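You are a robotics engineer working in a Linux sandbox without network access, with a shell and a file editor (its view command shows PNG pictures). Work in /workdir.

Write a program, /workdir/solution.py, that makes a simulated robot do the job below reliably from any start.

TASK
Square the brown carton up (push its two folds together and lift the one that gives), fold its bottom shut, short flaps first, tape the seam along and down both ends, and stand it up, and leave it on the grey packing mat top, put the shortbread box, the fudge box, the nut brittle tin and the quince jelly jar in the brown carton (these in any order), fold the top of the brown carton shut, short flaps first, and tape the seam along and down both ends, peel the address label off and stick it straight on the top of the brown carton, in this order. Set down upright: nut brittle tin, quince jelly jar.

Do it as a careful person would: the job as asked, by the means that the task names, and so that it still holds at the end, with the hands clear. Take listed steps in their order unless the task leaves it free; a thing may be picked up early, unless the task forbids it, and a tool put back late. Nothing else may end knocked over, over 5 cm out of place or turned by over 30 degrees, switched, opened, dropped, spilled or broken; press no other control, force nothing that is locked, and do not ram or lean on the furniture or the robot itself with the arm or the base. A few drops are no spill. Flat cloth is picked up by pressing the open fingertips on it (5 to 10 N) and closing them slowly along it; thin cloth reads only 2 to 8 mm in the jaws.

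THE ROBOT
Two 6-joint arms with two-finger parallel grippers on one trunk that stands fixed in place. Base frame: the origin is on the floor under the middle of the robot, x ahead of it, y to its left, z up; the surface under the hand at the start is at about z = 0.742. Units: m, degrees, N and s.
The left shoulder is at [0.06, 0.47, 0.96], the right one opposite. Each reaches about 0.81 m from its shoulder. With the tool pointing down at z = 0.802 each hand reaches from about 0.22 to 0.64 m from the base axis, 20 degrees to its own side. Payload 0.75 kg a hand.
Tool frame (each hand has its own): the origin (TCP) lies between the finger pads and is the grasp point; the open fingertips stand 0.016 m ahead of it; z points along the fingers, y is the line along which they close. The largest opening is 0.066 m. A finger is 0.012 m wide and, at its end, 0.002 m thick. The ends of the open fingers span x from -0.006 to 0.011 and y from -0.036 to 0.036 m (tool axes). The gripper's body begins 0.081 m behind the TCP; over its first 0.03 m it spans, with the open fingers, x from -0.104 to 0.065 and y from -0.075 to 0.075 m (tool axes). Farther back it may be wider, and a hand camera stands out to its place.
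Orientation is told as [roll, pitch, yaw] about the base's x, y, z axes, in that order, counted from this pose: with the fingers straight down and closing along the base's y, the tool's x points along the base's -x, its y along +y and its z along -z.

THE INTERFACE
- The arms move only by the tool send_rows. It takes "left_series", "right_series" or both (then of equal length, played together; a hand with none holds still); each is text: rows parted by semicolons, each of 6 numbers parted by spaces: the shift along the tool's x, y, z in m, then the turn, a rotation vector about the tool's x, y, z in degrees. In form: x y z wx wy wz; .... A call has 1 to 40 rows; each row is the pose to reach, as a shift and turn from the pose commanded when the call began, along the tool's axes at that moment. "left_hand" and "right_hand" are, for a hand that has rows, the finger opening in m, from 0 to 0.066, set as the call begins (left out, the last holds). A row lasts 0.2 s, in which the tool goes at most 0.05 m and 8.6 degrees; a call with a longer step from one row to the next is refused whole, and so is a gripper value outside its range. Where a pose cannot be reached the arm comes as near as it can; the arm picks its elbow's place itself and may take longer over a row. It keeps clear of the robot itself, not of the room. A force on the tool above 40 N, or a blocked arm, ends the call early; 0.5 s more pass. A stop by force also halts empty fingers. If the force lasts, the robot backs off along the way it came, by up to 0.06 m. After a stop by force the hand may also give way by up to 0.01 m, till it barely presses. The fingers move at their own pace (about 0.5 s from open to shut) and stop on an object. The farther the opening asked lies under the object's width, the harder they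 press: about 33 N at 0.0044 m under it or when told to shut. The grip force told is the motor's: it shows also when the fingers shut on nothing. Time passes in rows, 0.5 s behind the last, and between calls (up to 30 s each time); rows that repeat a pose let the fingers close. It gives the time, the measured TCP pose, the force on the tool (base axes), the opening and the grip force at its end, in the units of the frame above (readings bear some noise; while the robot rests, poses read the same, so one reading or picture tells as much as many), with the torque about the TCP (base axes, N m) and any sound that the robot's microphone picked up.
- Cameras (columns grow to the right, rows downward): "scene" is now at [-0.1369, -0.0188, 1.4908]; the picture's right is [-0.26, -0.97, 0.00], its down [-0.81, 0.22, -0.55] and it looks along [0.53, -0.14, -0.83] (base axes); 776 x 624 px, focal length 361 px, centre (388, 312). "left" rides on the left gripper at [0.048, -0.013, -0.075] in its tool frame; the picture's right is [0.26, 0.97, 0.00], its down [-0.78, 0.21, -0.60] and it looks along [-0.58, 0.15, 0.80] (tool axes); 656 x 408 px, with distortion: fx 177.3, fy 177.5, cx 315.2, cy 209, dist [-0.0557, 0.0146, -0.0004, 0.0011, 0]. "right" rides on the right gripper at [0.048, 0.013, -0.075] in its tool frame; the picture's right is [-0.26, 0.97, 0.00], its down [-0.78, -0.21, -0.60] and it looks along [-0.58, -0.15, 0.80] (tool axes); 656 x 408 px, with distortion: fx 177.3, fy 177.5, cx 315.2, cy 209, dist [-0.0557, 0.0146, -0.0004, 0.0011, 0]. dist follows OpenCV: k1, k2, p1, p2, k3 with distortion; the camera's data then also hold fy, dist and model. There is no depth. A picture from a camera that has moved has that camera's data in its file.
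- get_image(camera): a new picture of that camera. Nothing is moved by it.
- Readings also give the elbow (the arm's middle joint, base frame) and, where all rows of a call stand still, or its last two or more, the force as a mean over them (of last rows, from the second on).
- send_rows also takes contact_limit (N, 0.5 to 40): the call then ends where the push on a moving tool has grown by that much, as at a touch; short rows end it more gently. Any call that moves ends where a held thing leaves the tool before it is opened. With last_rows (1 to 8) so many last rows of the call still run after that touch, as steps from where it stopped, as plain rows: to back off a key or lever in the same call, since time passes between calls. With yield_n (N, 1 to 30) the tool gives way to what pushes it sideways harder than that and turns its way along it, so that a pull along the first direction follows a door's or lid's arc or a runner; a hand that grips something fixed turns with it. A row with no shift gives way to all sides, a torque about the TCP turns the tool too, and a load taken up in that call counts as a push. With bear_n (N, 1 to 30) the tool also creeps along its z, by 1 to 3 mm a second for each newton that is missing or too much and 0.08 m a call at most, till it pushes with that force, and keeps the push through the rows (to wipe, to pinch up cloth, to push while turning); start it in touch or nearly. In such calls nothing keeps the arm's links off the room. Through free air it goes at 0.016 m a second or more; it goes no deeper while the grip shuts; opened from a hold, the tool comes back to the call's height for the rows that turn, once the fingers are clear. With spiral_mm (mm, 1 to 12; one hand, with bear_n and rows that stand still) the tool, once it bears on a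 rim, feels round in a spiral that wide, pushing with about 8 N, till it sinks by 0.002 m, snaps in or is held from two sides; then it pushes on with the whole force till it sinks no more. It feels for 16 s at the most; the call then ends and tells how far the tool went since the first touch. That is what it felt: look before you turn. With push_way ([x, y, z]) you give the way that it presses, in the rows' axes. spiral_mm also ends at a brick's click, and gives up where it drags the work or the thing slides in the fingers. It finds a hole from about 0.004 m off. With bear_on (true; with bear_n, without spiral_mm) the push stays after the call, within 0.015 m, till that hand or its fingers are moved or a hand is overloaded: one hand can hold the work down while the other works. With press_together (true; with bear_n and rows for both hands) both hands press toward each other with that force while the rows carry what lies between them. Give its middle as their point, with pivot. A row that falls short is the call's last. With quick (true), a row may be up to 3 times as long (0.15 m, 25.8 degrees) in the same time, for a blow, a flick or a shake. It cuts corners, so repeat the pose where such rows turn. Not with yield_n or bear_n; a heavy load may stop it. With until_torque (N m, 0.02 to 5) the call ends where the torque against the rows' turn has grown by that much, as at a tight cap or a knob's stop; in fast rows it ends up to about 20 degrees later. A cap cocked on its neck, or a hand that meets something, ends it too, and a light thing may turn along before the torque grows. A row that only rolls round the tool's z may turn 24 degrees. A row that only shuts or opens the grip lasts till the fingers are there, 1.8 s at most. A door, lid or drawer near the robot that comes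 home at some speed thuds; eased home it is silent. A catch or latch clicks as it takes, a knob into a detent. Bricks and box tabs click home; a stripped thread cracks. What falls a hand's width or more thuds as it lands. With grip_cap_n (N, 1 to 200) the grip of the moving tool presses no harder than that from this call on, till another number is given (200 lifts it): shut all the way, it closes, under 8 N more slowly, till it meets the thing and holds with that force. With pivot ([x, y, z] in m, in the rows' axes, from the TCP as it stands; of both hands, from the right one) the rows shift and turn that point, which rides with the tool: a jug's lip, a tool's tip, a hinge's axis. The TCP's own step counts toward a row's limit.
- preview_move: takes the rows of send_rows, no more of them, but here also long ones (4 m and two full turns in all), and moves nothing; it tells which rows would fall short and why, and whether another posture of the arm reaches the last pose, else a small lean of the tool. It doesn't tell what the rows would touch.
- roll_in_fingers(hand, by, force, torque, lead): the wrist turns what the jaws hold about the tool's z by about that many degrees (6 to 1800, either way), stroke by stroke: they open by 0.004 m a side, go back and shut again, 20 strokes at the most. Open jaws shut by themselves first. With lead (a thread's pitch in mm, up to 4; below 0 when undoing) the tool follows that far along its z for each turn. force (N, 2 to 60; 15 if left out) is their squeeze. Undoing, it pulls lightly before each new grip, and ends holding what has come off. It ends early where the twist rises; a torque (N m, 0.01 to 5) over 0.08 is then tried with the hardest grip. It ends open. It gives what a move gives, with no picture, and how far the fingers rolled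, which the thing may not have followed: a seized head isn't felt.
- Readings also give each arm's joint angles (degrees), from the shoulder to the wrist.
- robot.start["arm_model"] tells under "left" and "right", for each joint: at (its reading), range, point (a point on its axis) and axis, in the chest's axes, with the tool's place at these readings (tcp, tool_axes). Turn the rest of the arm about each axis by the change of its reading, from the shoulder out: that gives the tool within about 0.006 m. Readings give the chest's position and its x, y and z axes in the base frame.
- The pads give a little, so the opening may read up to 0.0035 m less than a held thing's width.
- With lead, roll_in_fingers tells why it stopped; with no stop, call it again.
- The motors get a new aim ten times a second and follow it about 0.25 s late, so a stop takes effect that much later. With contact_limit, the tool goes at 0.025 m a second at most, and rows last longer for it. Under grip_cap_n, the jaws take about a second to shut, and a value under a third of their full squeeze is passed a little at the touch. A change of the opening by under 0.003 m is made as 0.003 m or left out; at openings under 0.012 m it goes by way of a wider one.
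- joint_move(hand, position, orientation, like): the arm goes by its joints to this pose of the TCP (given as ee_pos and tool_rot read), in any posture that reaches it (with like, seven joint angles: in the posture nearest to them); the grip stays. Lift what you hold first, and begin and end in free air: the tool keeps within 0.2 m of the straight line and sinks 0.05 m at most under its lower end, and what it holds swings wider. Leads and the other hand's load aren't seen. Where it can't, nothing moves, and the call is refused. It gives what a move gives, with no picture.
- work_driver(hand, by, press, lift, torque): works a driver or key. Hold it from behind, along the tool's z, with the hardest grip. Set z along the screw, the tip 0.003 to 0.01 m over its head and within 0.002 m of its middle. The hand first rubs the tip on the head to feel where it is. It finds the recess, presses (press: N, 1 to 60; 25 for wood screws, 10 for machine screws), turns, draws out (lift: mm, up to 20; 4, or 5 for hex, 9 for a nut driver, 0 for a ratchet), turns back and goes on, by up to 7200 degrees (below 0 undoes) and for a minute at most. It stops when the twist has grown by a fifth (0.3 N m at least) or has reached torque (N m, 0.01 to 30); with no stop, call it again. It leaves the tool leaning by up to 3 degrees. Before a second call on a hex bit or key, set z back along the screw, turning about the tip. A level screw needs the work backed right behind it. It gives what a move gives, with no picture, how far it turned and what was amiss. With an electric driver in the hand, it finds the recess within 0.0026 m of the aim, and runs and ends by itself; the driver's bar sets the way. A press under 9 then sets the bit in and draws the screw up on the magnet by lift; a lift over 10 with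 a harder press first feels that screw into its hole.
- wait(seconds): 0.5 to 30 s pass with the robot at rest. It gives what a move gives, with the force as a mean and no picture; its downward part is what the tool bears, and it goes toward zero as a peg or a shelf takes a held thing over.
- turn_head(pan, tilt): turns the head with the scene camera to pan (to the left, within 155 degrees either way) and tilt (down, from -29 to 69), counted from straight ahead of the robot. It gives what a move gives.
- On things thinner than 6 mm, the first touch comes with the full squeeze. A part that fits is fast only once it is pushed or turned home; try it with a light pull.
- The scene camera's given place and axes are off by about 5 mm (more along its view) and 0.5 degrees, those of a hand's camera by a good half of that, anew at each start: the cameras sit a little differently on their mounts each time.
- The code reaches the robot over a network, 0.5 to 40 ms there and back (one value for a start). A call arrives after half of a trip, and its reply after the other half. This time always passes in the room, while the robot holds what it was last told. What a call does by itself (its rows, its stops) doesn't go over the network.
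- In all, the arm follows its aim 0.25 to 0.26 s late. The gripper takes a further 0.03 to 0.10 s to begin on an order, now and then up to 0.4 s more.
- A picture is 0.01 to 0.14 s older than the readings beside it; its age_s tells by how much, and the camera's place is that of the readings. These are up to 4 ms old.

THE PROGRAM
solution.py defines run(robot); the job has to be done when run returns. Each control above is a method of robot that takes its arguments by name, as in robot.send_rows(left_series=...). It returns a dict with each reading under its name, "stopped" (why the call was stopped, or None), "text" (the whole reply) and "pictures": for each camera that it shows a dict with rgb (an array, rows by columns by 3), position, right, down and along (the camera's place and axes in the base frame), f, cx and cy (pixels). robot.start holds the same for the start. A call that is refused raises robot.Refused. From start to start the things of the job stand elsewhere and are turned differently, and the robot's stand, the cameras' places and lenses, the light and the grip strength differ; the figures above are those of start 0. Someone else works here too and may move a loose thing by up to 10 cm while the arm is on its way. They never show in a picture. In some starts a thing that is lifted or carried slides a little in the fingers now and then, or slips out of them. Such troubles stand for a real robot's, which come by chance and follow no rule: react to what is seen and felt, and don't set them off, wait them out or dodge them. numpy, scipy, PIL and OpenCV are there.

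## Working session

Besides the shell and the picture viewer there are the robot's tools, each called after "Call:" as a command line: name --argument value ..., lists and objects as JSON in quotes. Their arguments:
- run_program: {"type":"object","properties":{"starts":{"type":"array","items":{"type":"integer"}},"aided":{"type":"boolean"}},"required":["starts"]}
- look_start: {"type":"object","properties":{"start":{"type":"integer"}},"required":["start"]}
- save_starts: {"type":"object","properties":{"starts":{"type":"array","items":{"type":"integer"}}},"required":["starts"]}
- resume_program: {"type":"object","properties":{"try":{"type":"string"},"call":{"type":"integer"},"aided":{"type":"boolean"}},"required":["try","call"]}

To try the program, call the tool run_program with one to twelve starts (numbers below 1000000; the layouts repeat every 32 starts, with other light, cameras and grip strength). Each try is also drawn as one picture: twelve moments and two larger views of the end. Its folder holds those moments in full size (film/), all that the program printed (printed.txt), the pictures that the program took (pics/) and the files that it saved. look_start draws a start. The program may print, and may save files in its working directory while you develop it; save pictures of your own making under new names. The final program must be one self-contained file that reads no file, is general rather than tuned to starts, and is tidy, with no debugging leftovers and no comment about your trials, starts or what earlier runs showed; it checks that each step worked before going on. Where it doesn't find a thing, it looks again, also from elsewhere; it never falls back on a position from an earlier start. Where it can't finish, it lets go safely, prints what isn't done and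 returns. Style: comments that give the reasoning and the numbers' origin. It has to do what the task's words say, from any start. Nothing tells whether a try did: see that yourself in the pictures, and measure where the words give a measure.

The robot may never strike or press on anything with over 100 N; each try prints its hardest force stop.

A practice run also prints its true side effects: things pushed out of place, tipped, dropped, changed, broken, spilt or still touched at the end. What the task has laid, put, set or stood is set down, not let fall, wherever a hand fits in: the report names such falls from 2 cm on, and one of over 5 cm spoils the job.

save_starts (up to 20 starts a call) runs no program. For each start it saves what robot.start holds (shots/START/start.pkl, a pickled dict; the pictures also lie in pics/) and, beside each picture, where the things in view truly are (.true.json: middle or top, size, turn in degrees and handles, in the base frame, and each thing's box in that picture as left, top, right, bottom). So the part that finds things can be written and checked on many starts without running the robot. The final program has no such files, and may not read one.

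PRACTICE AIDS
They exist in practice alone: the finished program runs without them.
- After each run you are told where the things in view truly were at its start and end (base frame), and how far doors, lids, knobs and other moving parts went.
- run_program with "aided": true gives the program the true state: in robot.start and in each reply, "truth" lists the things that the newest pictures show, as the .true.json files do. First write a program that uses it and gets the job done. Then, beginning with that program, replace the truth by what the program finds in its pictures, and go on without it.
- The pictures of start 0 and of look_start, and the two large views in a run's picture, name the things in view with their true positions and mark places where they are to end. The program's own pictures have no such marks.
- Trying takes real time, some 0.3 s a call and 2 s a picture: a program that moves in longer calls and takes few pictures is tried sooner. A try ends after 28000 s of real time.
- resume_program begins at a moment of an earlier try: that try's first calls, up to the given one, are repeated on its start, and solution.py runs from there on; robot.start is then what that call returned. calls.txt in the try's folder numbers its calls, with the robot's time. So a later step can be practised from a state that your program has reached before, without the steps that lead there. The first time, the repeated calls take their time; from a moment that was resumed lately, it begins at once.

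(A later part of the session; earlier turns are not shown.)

```bash
cd /workdir; cat dev/steps.py | sed -n 1,420p
```

```text
# ---------------------------------------------------------------- looking

def see_carton(b, *others):
    """Find the carton, as it is believed to stand or as one of `others`. If need be search wider, then with the head turned.

    Of a true fit about a quarter of the edges show, of a false one an eighth.
    """
    guesses, fits = [b.carton] + [other for other in others if other is not b.carton], []
    wide = {"reach": 0.17, "turns": range(-90, 91, 7), "skews": range(-60, 61, 15)}
    for pan, search in ((None, {}), (None, wide), (-20, wide)):
        view = look(b, pan=pan)
        fits.append(find_carton(view, b.mat, guesses, **search))
        note('carton', b, view, guesses, *fits[-1])
        if fits[-1][1] > 0.19:
            break
    carton, shown = max(fits, key=lambda fit: fit[1])
    if shown < 0.13:
        raise Stuck("the carton is not to be made out")
    b.carton = carton
    return carton


def see_things(b, *names):
    """Find these things on the table, if need be with the head turned."""
    missing = list(names)
    for name in names:
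        b.things.pop(name, None)
    for pan in (None, 15, -25):
        view = look(b, pan=pan)
        view.hide(vertices(*b.carton.boards()), 0)
        for name in list(missing):
            thing, score = find_thing(view, b.mat, blank(name), b.things.values())
            note('thing', b, view, thing, score)
            if score > 0.5:
                b.things[name] = thing
                missing.remove(name)
        if not missing:
            return


def whereabouts(b, name):
    if name not in b.things:
        see_things(b, name)
    if name not in b.things:
        raise Stuck("the %s is not to be seen" % name)
    return b.things[name]


def recheck(b, hand, thing):
    """The thing as the hand close to it sees it: someone may have moved it meanwhile."""
    view = look(b, hand)
    found, shown = refine_thing(Edges(view), thing, 0.009)
    note('recheck', b, view, found, shown)
    if shown < 0.12:
        raise Stuck("the %s is not where it was" % thing.name)
    return found


# ---------------------------------------------------------------- common moves

def raised(pose, by):
    return pose[0] + by * EZ, pose[1]


def backed(pose, by):
    return pose[0] - by * pose[1][:, 2], pose[1]


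def park(b, *hands):
    for hand in hands:
        if np.linalg.norm(b.goal(hand)[0] - PARK[hand][0]) > 0.05:
            b.jump(hand, *PARK[hand], like=solve_joints(hand, *PARK[hand]))


def back_off(b, hand):
    """Back the way the fingers point, then up and toward the hand's own side."""
    pose = b.pose(hand)
    b.take_over([hand])
    for by, step in ((0.01 * EZ, 0.015), (0.1 * EZ + 0.04 * unit(SHOULDER[hand] - pose[0]), 0.035)):
        p, R = backed(pose, 0.04)
        try:
            b.move(hand, (p + by + unit(SHOULDER[hand] - p) * max(0, 1.5 * overreach(hand, p + by, R)), R), step=step)
        except Stuck as trouble:
            print("While backing off: %s." % trouble)


def withdraw(b):
    """After a step that went wrong: let go, back off and park."""
    b.holding = False
    b.take_over(HANDS)
    for hand in HANDS:
        if np.linalg.norm(b.goal(hand)[0] - PARK[hand][0]) > 0.05:
            b.grip(hand, min(0.066, b.opening(hand) + 0.012))
            back_off(b, hand)
    park(b, *HANDS)


def take_positions(b, plans, expected):
    """Bring the hands to their routes' starts and see that the carton is still there. Gives the routes side by side."""
    carton = b.carton
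    for hand, plan in plans.items():
        b.begin(hand, plan)
    if not see_carton(b).is_near(carton, 0.012, 6):
        raise Stuck("the carton is not where it was")
    b.carton, b.expected = carton, expected
    return [dict(zip(plans, poses)) for poses in zip(*[plan.route for plan in plans.values()])]


def finish(b):
    """Park, and see whether the carton is as expected or still as before."""
    before, b.carton = b.carton, b.expected
    park(b, *HANDS)
    b.expected = see_carton(b, before)


def turning(start, end, gap=0.0):
    """Poses of the carton from one rest to another, just clear of the mat in between."""
    poses = [end.but(centre=p, R=R) for p, R in between((start.centre, start.R), (end.centre, end.R), 9)]
    return [pose.but(centre=pose.centre + (MAT + gap - pose.lowest()) * EZ) for pose in poses]


# ---------------------------------------------------------------- choosing the carton's place for a step

def supposing(b, carton):
    trial = copy(b)
    trial.carton = carton
    return trial


def gap_to(thing, cartons):
    points = np.vstack([thing.rim() + share * thing.size[2] * EZ for share in (0.1, 0.9)])
    return min(carton(points).min() for carton in cartons)


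def places(b, carton, x, y, yaws):
    """Places on the mat for the carton, the nearest to (x, y) and the first yaw first."""
    grid = [at for at in product(x + np.arange(-0.04, 0.07, 0.02), y + np.arange(-0.15, 0.07, 0.03), yaws)
            if at[0] > b.mat[0] - 0.065 and abs(at[1] - b.mat[1]) < 0.15]
    return [carton.moved(*at) for at in sorted(grid, key=lambda at: np.linalg.norm((at - vec(x, y, yaws[0])) * (1.3, 1, 0.003)))]


def best_place(b, options, *planners):
    """The first of these places that leaves the steps room to spare, else the roomiest. Goods in the way are moved."""
    def room_at(place, things):
        # The carton may stay as close to a thing as it is now.
        for gap, poses in ((0.015, [place]), (0.004, turning(b.carton, place)[1::2])):
            if any(gap_to(thing, poses) < min(gap, gap_to(thing, [b.carton]) - 0.002) for thing in things.values()):
                return -math.inf
        trial = supposing(b, place)
        trial.things = things
        try:
            return min(plan.room for planner in planners for plan in planner(trial).values())
        except NoWay:
            return -math.inf

    def roomiest(things):
        best = (-math.inf, None)
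        for place in options:
            best = max(best, (room_at(place, things), place), key=lambda option: option[0])
            if best[0] > 3:
                break
        note('place', b, planners, options, best)
        return best

    room, place = roomiest(b.things)
    if room < 0:
        fixtures = {name: thing for name, thing in b.things.items() if name not in GOODS}
        most, wanted = roomiest(fixtures)

        def harmless(thing):
            return room_at(wanted, {**fixtures, thing.name: thing}) > min(most, 3) - 1

        for name in GOODS if most > room + 2 else ():
            if name in b.things and not harmless(b.things[name]):
                move_aside(b, b.things[name], harmless)
                room, place = roomiest(b.things)
    if place is None:
        raise NoWay("there is no place from which to go on with the carton")
    return place


# ---------------------------------------------------------------- putting the carton up

def plan_drag(b, target):
    carton = b.carton

    def drag_the_carton(tilt, near, turned):
        spot = carton.centre + carton.R @ vec(0.01, 0.004, near)
        R = aim(heading(spot - SHOULDER["right"]) + turned - wrap(target.yaw - carton.yaw) / 2, tilt)
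        start = put(spot, R, fingertip())
        end = placed((target.centre, target.R), relative((carton.centre, carton.R), start))
        return [raised(start, 0.12), raised(start, 0.012), start, pushing(start, -9 * EZ), pushing(end, -9 * EZ), raised(end, 0.01), raised(end, 0.1)]
    return {"right": b.choose("right", drag_the_carton, product((15, 28, 40), (0, 0.04), (0, 20, -20)))}


def drag_flat(b, target):
    """Slide the flat carton under the open right hand's fingertips: they hold better on it than it does on the mat."""
    route = take_positions(b, plan_drag(b, target), target)
    b.move_both(route[1:2], {"right": 0.066})
    b.settle("right")
    b.move_both(route[2:5], step=0.008, swing=2.5); show(b, 'dragged')
    b.move_both(route[5:])
    finish(b)


def feel_mat(b, hand, point, R, tip):
    """The height at which this fingertip reads when it is on the mat beside `point`."""
    b.move(hand, put((*point[:2], MAT + 0.015), R, tip))
    b.move(hand, put((*point[:2], MAT), R, tip), step=0.005)
    if not b.press(hand, -EZ, 0.03):
        raise Stuck("the %s hand does not find the mat" % hand)
    return b.where(hand, tip)[2]


def ledge_of(carton):
    """A long flap is 4 mm longer than the short one that lies on it, which leaves a ledge."""
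    return carton.corner(0) + carton.R @ vec(0.11, 0, HINGE[0] + FLAP)


def under_fold(carton, angle, turned, lowest, floor=MAT, out=0.0):
    """The right hand's lower finger under the right fold, with the short wall there raised by `angle`.

    Card hardly slides on a steep finger, so the fold keeps its place near the tip until the wall lies against the finger.
    """
    along, near = carton.R[:, 0], carton.R[:, 2]
    swing, tilt = turned + min(angle, 60) / 3, np.interp(angle, (0, 40), (lowest, 75))
    slope = max(angle, math.degrees(math.atan2(cos(tilt), sin(tilt) * sin(swing))))
    overlap = np.interp(angle, (0, 35, 65), (0.013, 0.016, 0.025))
    point = carton.corner(1) + 0.03 * near + along * (SHORT * cos(angle) - overlap * cos(slope) + BOARD * sin(angle) + out)
    point[2] = floor + max(0.0015, SHORT * sin(angle) - overlap * sin(slope) + BOARD * max(0, -cos(angle)))
    R = edgewise(heading(-near) + swing, tilt, 1)
    return put(point, R, lower_tip(R, 0.06))


def opened(carton, skew=90.0):
    """The lying carton with its walls raised."""
    return carton.but(skew=skew, centre=carton.corner(0) + carton.R @ (LONG * EX + SHORT * flat(skew)) / 2)


def plan_lifting(b, carton):
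    def lift_the_fold(lowest, turned):
        start = under_fold(carton, 0, turned, lowest, out=0.03)
        return [raised(start, 0.12), start] + [under_fold(carton, angle, turned, lowest) for angle in range(5, 136, 10)]
    return b.choose("right", lift_the_fold, product((58, 52, 45), (62, 55, 48)), enough=7)


def plan_opening(b):
    carton, near = b.carton, b.carton.R[:, 2]

    def rising_flaps(points):
        return outside((ledge_of(carton) - points) @ -near + 0.002, points[:, 2] - MAT - SHORT - 0.01)

    def pin_the_ledge(turned, tilt):
        R = edgewise(heading(-near) + turned, tilt, -1)
        return [put(ledge_of(carton) + near * out + z * EZ, R, lower_tip(R, 0)) for out, z in ((0.02, 0.1), (0.02, -0.002), (0, -0.002))]

    # Finding the ledge pushes the carton a centimetre away and turns it by 4 degrees.
    pushed = carton.moved(*(carton.centre - 0.012 * near + 0.004 * carton.R[:, 0])[:2], carton.yaw - 4)
    return {"right": plan_lifting(b, pushed),
            "left": b.choose("left", pin_the_ledge, product((0, -10), (45, 48, 42)), [rising_flaps], enough=7)}


def pin_lower_layer(b, plan):
    """The left fingertips come to press on the lower long flap."""
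    R = take_positions(b, {"left": plan}, opened(b.carton))[0]["left"][1]
    carton, tip = b.carton, lower_tip(R, 0)
    b.grip("left", 0.0)
    mat = feel_mat(b, "left", ledge_of(carton) + 0.02 * carton.R[:, 2], R, tip)
    # The fingertip glides in between the two layers' heights, so that the upper layer stops it over the ledge.
    height = 0.0075
    for _ in range(4):
        ledge, near = ledge_of(carton), carton.R[:, 2]
        b.move("left", put((*(ledge + 0.03 * near)[:2], mat + height), R, tip), step=0.01)
        b.glide("left", -0.042 * near)
        b.move("left", pushing(put((*(ledge - 0.015 * near)[:2], mat), R, tip), -14 * EZ, tip), step=0.005)
        level = b.where("left", tip)[2] - mat
        log('mat', mat, 'ledge', level); show(b, 'pin')
        if FAKE or 0.001 < level < 0.006:
            return
        height += 0.002 if level < 0.001 else -0.002
        b.move("left", put((*(ledge - 0.012 * near)[:2], mat + 0.025), R, tip))
        b.shift("left", 0.04 * near)
        carton = see_carton(b)
    raise Stuck("the left fingertip does not come to rest on the ledge")


def open_flat(b):
    """Hold the lower layer down, lift the right fold and push it over toward the left one.

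    The creases spring back by 45 degrees, so the walls go on to their stop at 135.
    """
    pin_lower_layer(b, plan_opening(b)["left"])
    carton = see_carton(b)
    plan = plan_lifting(b, carton)
    p, R = plan.route[1]
    b.begin("right", plan)
    b.grip("right", 0.06)
    floor = feel_mat(b, "right", p + R @ lower_tip(R, 0.06), R, lower_tip(R, 0.06))

    def lift(angles, step, out=0.0):
        b.move("right", *[under_fold(carton, angle, *plan.option[::-1], floor, out) for angle in angles], step=step)

    lift([0], 0.005, 0.03)
    lift([0], 0.005); show(b, 'under %.4f' % floor)
    lift([5, 10], 0.005); show(b, 'th10')
    lift([20], 0.006); show(b, 'th20')
    lift([30, 40], 0.006); show(b, 'th40')
    b.carton = opened(carton, 40)
    rising = see_carton(b, carton).is_near(opened(carton, 40), 0.025, 10)
    if rising:
        carton = b.carton
        lift(range(50, 91, 10), 0.012); show(b, 'th90')
        lift((100, 110, 120, 130, 135), 0.012); show(b, 'th135')
        b.wait(10); show(b, 'held')  # the creases creep while they are held
    lift(range(120, 69, -10) if rising else range(30, -1, -10), 0.02); show(b, 'back')
    b.expected = opened(carton, 90 if rising else 10)
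    b.move("left", (None, None), raised(backed(b.goal("left"), 0.04), 0.01))
    b.move("right", backed(b.goal("right"), 0.05))
    b.move_both([{hand: raised(b.goal(hand), 0.12) for hand in HANDS}])
    finish(b)


def flap_grip(carton, i, swing, side, offset, bend=0.0):
    """Jaws on flap i, bent outward by `bend`; the fingers cross its edge `swing` off square."""
    hinge, way, normal = carton.flap(i, carton.flaps[i] - bend)
    edge = carton.wall(i)[1]
    return hinge + way * (FLAP - 0.02) + edge * offset, tool(edge * sin(swing) - way * cos(swing), normal, edge * side)


def plan_carry(b, target, flaps, hands=("right", "left")):
    """One hand pinches one of these flaps and brings the carton to `target`.

    It slides only on a shut end: open flaps would fold under it.
    """
    carton = b.carton
    lift = 0 if carton.upright and carton.flaps[4] > 45 else 0.008
    way = turning(carton, target, lift)

    def carry_the_carton(i, swing, side, bend):
        # A flap springs back from 20 degrees outward, which spares the wrist; the carton's weight bends it by 5.
        offset = 0.3 * (carton.centre - carton.wall(i)[0]) @ carton.wall(i)[1] * 2
        start, end = (flap_grip(pose, i, swing, side, offset, angle) for pose, angle in ((carton, bend), (target, 0 if lift else bend)))
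        astride, free = (flap_grip(pose, i, swing, side, offset)[0] for pose in (carton, target))
        return ([raised(backed((astride, start[1]), 0.06), 0.04), backed((astride, start[1]), 0.05), (astride, start[1]), start]
                + [flap_grip(pose, i, swing, side, offset, max(5, bend - 5 * k) if lift else bend) for k, pose in enumerate(way)]
                + [end, (free, end[1]), backed((free, end[1]), 0.07)])

    options = [(i, swing, side, bend) for swing, bend, side, i in product((0, 15, -15, 25, -25), (0, 20), (1, -1), flaps)
               if carton(outline(*flap_grip(carton, i, swing, side, 0, bend))).min() > 0.008]
    for hand in hands:
        try:
            return {hand: b.choose(hand, carry_the_carton, options, least=-3 if lift else 4)}
        except NoWay:
            if hand == hands[-1]:
                raise


def carry(b, target, plans):
    (hand,) = plans
    route = take_positions(b, plans, target)
    b.move_both(route[1:3], {hand: 0.05}); show(b, 'astride')
    b.move_both(route[3:4] * 3, {hand: 0.0}, step=0.01); show(b, 'grip')
    if b.opening(hand) < 0.001 and not FAKE:
        raise Stuck("the %s hand missed the flap" % hand)
    b.move_both(route[4:-3], step=0.02, swing=4); show(b, 'over')
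    b.move_both(route[-3:-2], step=0.005); show(b, 'down')
    b.move_both(route[-2:-1] * 3, {hand: 0.04}, step=0.01)
    b.move_both(route[-1:])
    finish(b)


def slide(b, target, flaps=range(4)):
    """Bring the standing carton to a place by a pinched flap, in stages where the wrist cannot do it in one."""
    for done in range(5):
        if target is b.carton or done and b.carton.is_near(target, 0.012, 5):
            return
        for stage in turning(b.carton, b.carton.moved(*target.centre[:2], target.yaw))[::-3]:
            try:
                plans = plan_carry(b, stage, flaps)
                break
            except NoWay:
                continue
        else:
            return
        carry(b, stage, plans)


# ---------------------------------------------------------------- folding an end shut

def on_flap(carton, i, angle, R, out=0.0):
    """The fingertips on flap i at this angle, pushing unless they stay `out`; they slide toward the hinge so as not to go deep."""
    hinge, way, normal = carton.flap(i, angle)
    lever, bend = np.interp(angle, (0, 90, 135), (0.058, 0.055, 0.045)), angle - carton.flaps[i]
    # What a hinge resists with (N m), as felt: stiff for 25 degrees, then yielding.
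    torque = 0 if out else np.interp(bend, (0, 25, 100), (0, 0.13, 0.27)) * (1.45, 1.0)[i % 2]
    return pushing(put(hinge + way * lever + normal * (0.005 + out), R, fingertip()), -normal * torque / lever)


def plan_short_folds(b):
    """Both at once, so that the carton stays put, and as far in as the goods allow: they spring back by 45 per cent.

    With both ends open the carton shears unless the fingertips hold on the flaps, for which they must lie within 12 degrees of level.
    """
    carton, plans = b.carton, {}
    tilts = (72, 55, 55, 42) if b.packed else (82, 82, 82, 52)
    for hand in HANDS:
        i = carton.side_of((1, 3), hand)
        first = carton.flaps[i]

        def fold_a_short_flap(last, turned, roll):
            def at(angle, out=0.0):
                R = aim(heading(-carton.wall(i)[2]) + turned, np.interp(angle, (-55, 0, 42, 80, 120), (*tilts, last)), roll)
                return on_flap(carton, i, angle, R, out)
            away = backed(at(first, 0.012), 0.04)
            return ([raised(away, 0.06), away, at(first, 0.012)] + [at(angle) for angle in np.linspace(first, 134, 11)]
                    + [at(75, 0.005), raised(backed(at(75), 0.05), 0.03)])
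        others = [other_hand(*[pose[:2] for pose in plans["left"].route[-4:]])] if plans else []
        plans[hand] = b.choose(hand, fold_a_short_flap, product((30, 40), (0, 12, -12) if b.packed else (0,), (180, 0)), [carton.folded(135, 1, 3), *others], enough=8)
```

```bash
cd /workdir; cat dev/steps.py | sed -n 420,840p
```

```text
        plans[hand] = b.choose(hand, fold_a_short_flap, product((30, 40), (0, 12, -12) if b.packed else (0,), (180, 0)), [carton.folded(135, 1, 3), *others], enough=8)
    return plans


def fold_short_flaps(b):
    route = take_positions(b, plan_short_folds(b), b.carton.folded(75, 1, 3))
    b.move_both(route[1:3], {hand: 0.04 for hand in HANDS}); show(b, 'beside')
    b.move_both(route[3:9], step=0.008); show(b, 'half')
    b.move_both(route[9:-2], step=0.008); show(b, 'over')
    b.wait(3)
    b.move_both(route[-2:], step=0.02)
    finish(b)


def plan_crease(b, i):
    """The right hand's jaws come down astride a short wall; the inner finger takes the half-folded flap along."""
    carton = b.carton
    hinge, along, out = carton.flap(i)[0], *carton.wall(i)[1:]

    def crease_a_flap(lean, side):
        R = tool(along * side * sin(lean) - EZ * cos(lean), out, along * side)
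        point = hinge - 0.008 * out + along * side * (0.015 + 0.001 * lean)
        return [put(point + height * EZ, R, fingertip()) for height in (0.1, 0.05, -0.03)]
    return {"right": b.choose("right", crease_a_flap, product((10, 20, 28), (1, -1)), [carton.folded(150, 1, 3)], enough=8)}


def crease(b, i):
    """Short flaps that stand above level jam the long ones. Squeezed flat against its wall, a flap springs back only to 104 degrees."""
    route = take_positions(b, plan_crease(b, i), b.carton.folded(104, i))
    b.move_both(route[1:2], {"right": 0.06})
    b.settle("right")
    b.move_both(route[2:], step=0.008); show(b, 'in')
    for width in (0.036, 0.018, 0.0):
        b.grip("right", width)
    b.wait(2); show(b, 'creased')
    both_boards = 0.005 < b.opening("right") < 0.013 or FAKE
    b.grip("right", 0.02)
    b.grip("right", 0.05)
    b.move_both(route[:1], step=0.02)
    finish(b)
    if not both_boards:
        raise Stuck("the jaws missed the short flap")


def plan_long_fold(b, hand, also=()):
    carton = b.carton
    i = carton.side_of((0, 2), hand)
    first = carton.flaps[i]

    def fold_a_long_flap(turned, tilt, roll):
        def at(angle, out=0.0):
            R = aim(heading(-carton.wall(i)[2]) + turned, np.interp(angle, (-55, 0), (tilt + 17, tilt)), roll)
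            return on_flap(carton, i, angle, R, out)
        away = backed(at(first, 0.012), 0.04)
        return ([raised(away, 0.06), away, at(first, 0.012)] + [at(angle) for angle in np.linspace(first, 90, 9)]
                + [at(60, 0.005), raised(backed(at(60), 0.05), 0.03)])
    return b.choose(hand, fold_a_long_flap, product((0, 20, -20, 40, -40), (55, 45), (180, 0)), [carton.folded(90, 0, 1, 2, 3), *also], enough=15)


def plan_hold(b, also=()):
    """The left hand presses both long flaps down near the robot's end, a finger either side of the seam.

    Later it makes way for the tape gun and presses on the lid's left edge instead.
    """
    top, seam = b.carton.lid()

    def hold_both_flaps(turned, tilt, roll):
        astride, beside = aim(heading(seam) + 180 - turned, tilt, roll), aim(heading(seam) + 120, 55, roll)
        stops = ((astride, 0.06, 0, 0.09, 0), (astride, 0.06, 0, 0.05, 0), (astride, 0.06, 0, 0.02, 6), (astride, 0.06, 0, 0, 17),
                 (astride, 0.06, 0, 0.03, 0), (astride, 0.06, 0.09, 0.06, 0),
                 (beside, 0, 0.09, 0.05, 0), (beside, 0, 0.055, 0.02, 0), (beside, 0, 0.055, 0, 0), (beside, 0, 0.055, 0, 14))
        return [pushing(put(top + s * seam + left * np.cross(seam, EZ) + z * EZ, R, fingertip()), -force * EZ) for R, s, left, z, force in stops]
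    return b.choose("left", hold_both_flaps, product((35, 45, 55), (50, 42, 35), (180, 0)), [b.carton.folded(90, 0, 1, 2, 3), *also], enough=8)


def hold_shut(b, plan):
    """Gives the rest of the hand's route."""
    b.begin("left", plan)
    b.move("left", plan.route[1], jaws=0.066)
    b.settle("left")
    b.move("left", *plan.route[2:4], step=0.008); show(b, 'holding')
    return plan.route[4:]


def plan_long_folds(b):
    left = plan_long_fold(b, "left")
    return {"left": left, "right": plan_long_fold(b, "right", [other_hand(left.route[11][:2])])}


def fold_long_flaps(b):
    """Both at once and face to face, so that the empty carton stays put. They spring back to about 50 degrees."""
    route = take_positions(b, plan_long_folds(b), b.carton.folded(50, 0, 2).folded(104, 1, 3))
    b.move_both(route[1:3], {hand: 0.0 for hand in HANDS})
    b.settle(*HANDS)
    b.move_both(route[3:7], step=0.008); show(b, 'third')
    if max(np.linalg.norm(b.lag(hand)) for hand in HANDS) > 0.022:
        b.move_both(route[6:1:-1], step=0.015)
        raise Stuck("a long flap jams")
    b.move_both(route[7:-2], step=0.008); show(b, 'shut')
    b.wait(5)
    b.move_both(route[-2:], step=0.02)
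    finish(b)


def plan_closing(b):
    """The goods leave no room to crease the top's short flaps, so the open right hand is wedged in
    between them, holding both down with its fingers' flanks until the left long flap has caught them.
    """
    carton, plans = b.carton, plan_long_folds(b)
    inward = -carton.wall(carton.side_of((0, 2), "right"))[2]

    def hold_both_short_flaps(tilt, roll):
        low = put(carton.centre - 0.03 * inward + (HINGE[1] - 0.024) * EZ, aim(heading(inward), tilt, roll), fingertip())
        return [raised(low, 0.14), raised(low, 0.06), low]

    plans["hold"] = plan_hold(b, [other_hand(plans["right"].route[-3][:2])])
    if carton.flaps[[0, 2]].max() < 25:
        left_hand = other_hand(*[pose[:2] for pose in plans["left"].route[6:10]])
        plans["wedge"] = b.choose("right", hold_both_short_flaps, product((18, 14, 22), (0, 180)), [carton, left_hand])
    return plans


def close_top(b):
    """One long flap after the other. Ends with the left hand holding them shut, and gives the rest of its route."""
    plans = plan_closing(b)
    left, right, wedge = plans["left"].route, plans["right"].route, plans.get("wedge")
    take_positions(b, {"left": plans["left"], "right": wedge or plans["right"]}, b.carton.folded(45, 0, 2).folded(85, 1, 3))
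    b.move("left", *left[1:3], jaws=0.0)
    if wedge:
        b.move("right", wedge.route[1], jaws=0.066)
        b.settle("right")
        b.move("right", wedge.route[2], step=0.006); show(b, 'wedge')
    b.move("left", *left[3:10], step=0.008); show(b, 'left')
    if np.linalg.norm(b.lag("left")) > 0.025:
        b.move("left", *left[9:1:-1], step=0.015)
        raise Stuck("a long flap jams")
    if wedge:
        b.move("right", wedge.route[0], jaws=0.04)
    b.move("left", *left[10:12], step=0.008); show(b, 'left')
    b.begin("right", plans["right"])
    b.move("right", *right[1:3], jaws=0.0)
    b.move("right", *right[3:12], step=0.008); show(b, 'right')
    b.wait(3)
    b.move("left", *left[-2:], step=0.02)
    b.carton = b.carton.folded(90, 0, 1, 2, 3)
    rest = hold_shut(b, plans["hold"])
    b.move("right", *right[-2:], step=0.02)
    park(b, "right")
    return rest


# ---------------------------------------------------------------- taping

GUN_HOLD = (GUN_GRIP, aim(0, -17, 180))  # the tool in the gun's frame


def handle_grip(gun, roll):
    return placed(gun.frame(), (GUN_GRIP, aim(0, 0, roll)))


def grip_handle(b, roll):
    above = raised(handle_grip(whereabouts(b, "tape gun"), roll), 0.11)
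    b.jump("right", *above, like=solve_joints("right", *above))
    b.move("right", raised(above, -0.03), jaws=0.066)
    gun = b.things["tape gun"] = recheck(b, "right", b.things["tape gun"])
    b.move("right", raised(handle_grip(gun, roll), 0.04), jaws=0.045)
    b.settle("right")
    b.move("right", handle_grip(gun, roll), step=0.015)
    b.settle("right")
    b.grip("right", 0.0); show(b, 'grip')
    if not 0.017 < b.opening("right") < 0.028 and not FAKE:
        raise Stuck("the right hand missed the tape gun's handle")
    return gun


def let_go_of_gun(b, gun):
    b.holding = False
    b.grip("right", 0.045)
    b.shift("right", 0.1 * EZ)
    b.things["tape gun"] = gun


def shift_gun(b, to):
    """Slide and turn the gun on the table."""
    gun = grip_handle(b, 0)
    b.move("right", *[handle_grip(gun.at(*at), 0) for at in np.linspace((*gun.foot[:2], gun.yaw), (*to.foot[:2], gun.yaw + wrap(to.yaw - gun.yaw)), 5)], step=0.01)
    let_go_of_gun(b, to)


def ready_gun(b):
    """The roll has to lie on the camera's side of the hand; the wrist reaches that only with the gun near and turned to the left."""
    gun = whereabouts(b, "tape gun")
    handy = heading(handle_grip(gun, 0)[0] - SHOULDER["right"]) + 24
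    if wrap(handy - gun.yaw) > 3 or gun.foot[0] > 0.55:
        shift_gun(b, gun.at(min(gun.foot[0], 0.54), gun.foot[1], max(handy, wrap(gun.yaw))))
        park(b, "right")


def gun_swing(gun):
    """The hand's way up from the table: the heavy roll stays behind and comes to hang under the fingers."""
    p, R = handle_grip(gun, 180)
    return [(p + 0.2 * sin(a) * EZ + 0.1 * (1 - cos(a)) * flat(gun.yaw), R) for a in range(0, 91, 15)]


# With the fingers pointing up, the gun swings back until its roll rests on a finger, which is a hold that repeats.
GUN_POSTURES = np.array([(-25, 10, 70, 0, 90, 80), (-25, 10, 85, 0, 40, 0), (-25, 10, 90, 0, -15, 0), (-25, 10, 90, 0, -85, 0), (-10, 10, 90, 0, -35, 0)], float)


def take_gun(b):
    gun = grip_handle(b, 180)
    del b.things["tape gun"]
    b.holding = True
    b.move("right", *gun_swing(gun), step=0.02)
    b.shift("right", 0.08 * EZ)
    for q in GUN_POSTURES:
        b.by_joints("right", q)
    return gun


def lay_gun(b, gun):
    for q in GUN_POSTURES[2::-1]:
        b.by_joints("right", q)
    route = gun_swing(gun)[-2::-1]
    b.jump("right", *raised(route[0], 0.06), like=solve_joints("right", *route[-1]))
    b.move("right", *route, step=0.015); show(b, 'gun down')
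    let_go_of_gun(b, gun)
    park(b, "right")


def tape_stations(last_rake):
    """The roller's way up the far wall, along the seam toward the robot and down the near wall, in six parts.

    Each station is (along the seam, above the lid, rake, push along the seam, push upward). The tape
    takes from about 6 N on. The rakes keep the roll, the blade and the hand off the carton.
    """
    edge, r = LONG / 2 + BOARD, ROLLER_RADIUS
    wall = edge + r
    return ([(-wall - 0.04, 0.05, 105, 0, 0), (-wall - 0.012, -0.05, 118, 0, 0)],
            [(-wall, -0.05, 118, 4, 1)] + [(-wall, z, 118, 8, 2) for z in (-0.05, -0.035, -0.02, -0.005)]
            + [(-wall - 0.004, 0.004, 116, 0, 0), (-edge - 0.006, r + 0.006, 105, 0, 0), (-edge + 0.008, r + 0.006, 62, 0, 0)],
            [(-edge + 0.008, r, 62, 0.5, -6)] + [(s, r, 62, 1, -10) for s in np.linspace(-edge + 0.008, -0.03, 4)],
            [(s, r, np.interp(s, (-0.03, 0.1), (62, 40)), 1, -10) for s in (0, 0.03, 0.06, 0.085, edge - 0.006)],
            [(edge, r + 0.004, last_rake, 0, 0), (wall + 0.008, r + 0.004, last_rake, 0, 0), (wall + 0.006, -0.006, last_rake, 0, 0),
             (wall, -0.006, last_rake, -4, 0), (wall, -0.008, last_rake, -8, 0)] + [(wall, z, last_rake, -8, -2) for z in (-0.02, -0.035, -0.05)],
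            [(wall + 0.01, -0.05, last_rake + 6, 0, 0), (edge + 0.05, 0, 45, 0, 0), (edge + 0.06, 0.07, 45, 0, 0)])


def gun_at(carton, hold, s, z, rake, along, up):
    """The hand's pose for a station; `rake` is how far the handle is raised from the way of travel."""
    top, seam = carton.lid()
    force = along * seam + up * EZ
    x, y = -seam * cos(rake) - EZ * sin(rake), EZ * cos(rake) - seam * sin(rake)
    p, R = put(top + s * seam + z * EZ, np.column_stack([x, y, np.cross(x, y)]), ROLLER)
    across = R @ unit(np.cross(ROLLER - GUN_GRIP, EZ))
    give = np.interp(force @ across, (-7, -4, 4, 7), (-0.014, -0.004, 0.004, 0.014))  # the handle rocks between the narrow fingers
    return pushing(placed((p + give * across, R), hold), force, relative(hold, (ROLLER, np.eye(3)))[0])


def see_hold(b, hold):
    """The gun's hold as it would be with nothing pushing on it."""
    view = look(b, "right")
    view.pose = relative(b.pose("right"), view.pose)
    (p, R), match = find_hold(view, hold)
    note('hold', b, view, (p, R), match)
    if match < 0.5:
        raise Stuck("the tape gun is not in the hand as it should be")
    return p, R @ rz(heading(R[0]))


def plan_taping(b):
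    def tape_the_seam(last_rake):
        return [gun_at(b.carton, GUN_HOLD, *station) for part in tape_stations(last_rake) for station in part]
    return {"right": b.choose("right", tape_the_seam, product((36, 29, 22)), [b.carton], enough=4)}


def tape_seam(b, helping):
    """One strip over the shut end. The left hand holds it, and goes on along `helping` once half the strip is stuck."""
    carton, plan = b.carton, plan_taping(b)["right"]
    parts = tape_stations(*plan.option)
    gun = take_gun(b)
    try:
        hold = see_hold(b, GUN_HOLD)
        b.jump("right", *gun_at(carton, hold, *parts[0][0])[:2], like=plan.posture)

        def roll(stations):
            # The gun shifts in the fingers with every push, so the hand's camera keeps track of it.
            nonlocal hold
            for station in stations:
                b.move("right", gun_at(carton, hold, *station), step=0.006 if any(station[3:]) else 0.012, swing=4)
                hold = see_hold(b, hold); note('station', b, carton, hold, station)

        roll(parts[0] + parts[1] + parts[2])
        b.move("left", helping[0], step=0.01)
        b.move("left", helping[1])
        roll(parts[3])
        # The light carton would slide from the push on its near wall.
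        b.move("left", *helping[2:4], jaws=0.0)
        b.move("left", *helping[4:], step=0.005); show(b, 'pressed')
        roll(parts[4])
        b.move("right", *[gun_at(carton, hold, *station) for station in parts[5]])
        b.shift("right", 0.12 * np.cross(EZ, carton.lid()[1]))  # this tears the tape off at the blade
        b.move("left", helping[3], helping[2])
    except Stuck:
        back_off(b, "left")
        park(b, "left")
        if b.opening("right") > 0.015:
            b.shift("right", 0.12 * EZ)
            b.shift("right", 0.12 * np.cross(EZ, carton.lid()[1]))
            lay_gun(b, gun)
        raise
    lay_gun(b, gun)
    b.carton, b.expected = carton.folded(45, 0, 2), carton
    finish(b)


# ---------------------------------------------------------------- turning the carton over

def plan_steering(b, target):
    """The squared carton slides to `target` caged at two opposite corners between the open fingers."""
    carton, plans = b.carton, {}
    way = [(pose.centre, pose.R) for pose in (carton, target)]
    first = max(range(4), key=lambda i: unit(carton.corner(i) - carton.centre) @ flat(105))
    for hand, i in (("left", first), ("right", first + 2)):
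        inward, diagonal = carton.yaw + 45 + 90 * i, unit(carton.centre - carton.corner(i))

        def steer_the_carton(tilt, turned):
            R = aim(inward + turned, tilt)
            beside, on = (relative(way[0], put(carton.corner(i) + depth * flat(inward) + 0.01 * EZ, R, fingertip())) for depth in (-0.015, 0.02))
            return ([raised(placed(way[0], beside), 0.14), placed(way[0], beside), placed(way[0], on)]
                    + [pushing(placed(frame, on), 4 * frame[1] @ carton.R.T @ diagonal) for frame in way]
                    + [placed(way[1], beside), raised(placed(way[1], beside), 0.14)])
        plans[hand] = b.choose(hand, steer_the_carton, product((50, 60, 40, 70), (0, 10, -10)), [carton, target])
    return plans


def steer(b, target):
    if b.carton.is_near(target, 0.008, 3):
        return
    route = take_positions(b, plan_steering(b, target), target)
    b.move_both(route[1:2], {hand: 0.05 for hand in HANDS})
    b.move_both(route[2:-2], step=0.007, swing=2); show(b, 'steered')
    b.move_both(route[-2:-1], step=0.01)
    b.move_both(route[-1:])
    finish(b)


def tumbled(carton):
    """The carton a quarter turn on, its shut end away from the robot."""
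    across = carton.wall(carton.side_of((0, 2), "left"))[2]
    return carton.but(R=turn(90 * across) @ carton.R).grounded()


def plan_tumble(b):
    """Both hands' fingertips clamp the long walls and roll the carton over."""
    carton, end, plans = b.carton, tumbled(b.carton), {}
    across = carton.wall(carton.side_of((0, 2), "left"))[2]
    near = np.cross(EZ, across)
    way = [(pose.centre, pose.R) for pose in (carton, *turning(carton, end, 0.012), end)]
    for hand, out in (("left", across), ("right", -across)):
        # Fingertips hold on a wall only while they lie about level, so they lean 12 degrees at most.
        def roll_the_carton(lean, phase, roll):
            side = EZ * cos(phase) + near * sin(phase)
            R = tool(-out * cos(lean) - side * sin(lean), np.cross(out, side), out) @ rz(roll)
            middle = carton.centre + 0.005 * EZ + 0.02 * near + out * (SHORT / 2 + BOARD)
            beside, on = (relative(way[0], put(middle + out * gap, R, fingertip())) for gap in (0.02, 0.001))
            return ([raised(placed(way[0], beside), 0.13), placed(way[0], beside), placed(way[0], on)]
                    + [pushing(placed(frame, on), -8 * frame[1] @ carton.R.T @ out) for frame in way]
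                    + [placed(way[-1], beside), raised(placed(way[-1], beside), 0.13)])
        plans[hand] = b.choose(hand, roll_the_carton, product((12, 4), (45, 65, 25, 90), (0, 180)))
    return plans


def tumble(b):
    route = take_positions(b, plan_tumble(b), tumbled(b.carton))
    b.move_both(route[1:2], {hand: 0.04 for hand in HANDS})
    b.settle(*HANDS)
    b.move_both(route[2:4], step=0.006); show(b, 'clamped')
    b.move_both(route[4:-3], step=0.012, swing=4); show(b, 'over')
    b.move_both(route[-3:-2], step=0.004); show(b, 'down')
    b.move_both(route[-2:-1], step=0.008)
    b.move_both(route[-1:])
    finish(b)


def plan_spreading(b, flaps):
    """Two facing flaps are bent outward at once, so that the light carton does not tip. From 98 degrees they return to 54."""
    carton, plans = b.carton, {}
    for hand in HANDS:
        i = carton.side_of(flaps, hand)
        first = carton.flaps[i]

        def spread_a_flap(tilt, turned, roll):
            R = aim(heading(carton.flap(i)[0] - SHOULDER[hand]) + turned, tilt, roll)

            def at(angle, gap=0.0):
                hinge, way, normal = carton.flap(i, angle)
                lever = np.interp(-angle, (0, 45, 90), (0.064, 0.05, 0.044))
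                torque = 0 if gap else (0.007, 0.005)[i % 2] * (first - angle)  # N m a degree, as felt
                return pushing(put(hinge + way * lever - normal * (0.005 + gap), R, fingertip()), normal * torque / lever)
            return ([raised(at(first, 0.02), 0.06), at(first, 0.02)] + [at(angle) for angle in np.linspace(first, -98, 7)]
                    + [at(angle, 0.005) for angle in (-70, -45)] + [raised(at(-45, 0.005), 0.1)])
        others = [other_hand(*[pose[:2] for pose in plans["left"].route[1:3]])] if plans else []
        plans[hand] = b.choose(hand, spread_a_flap, product((15, 25, 35), (0, 40, -40), (0, 180, 90, -90)), [carton.folded(-98, *flaps), *others])
    return plans


def spread(b, flaps):
    route = take_positions(b, plan_spreading(b, flaps), b.carton.folded(-54, *flaps))
    b.move_both(route[1:2], {hand: 0.0 for hand in HANDS})
    b.settle(*HANDS)
    b.move_both(route[2:-3], step=0.008); show(b, 'out')
    b.wait(1)
    b.move_both(route[-3:], step=0.015)
    finish(b)
```

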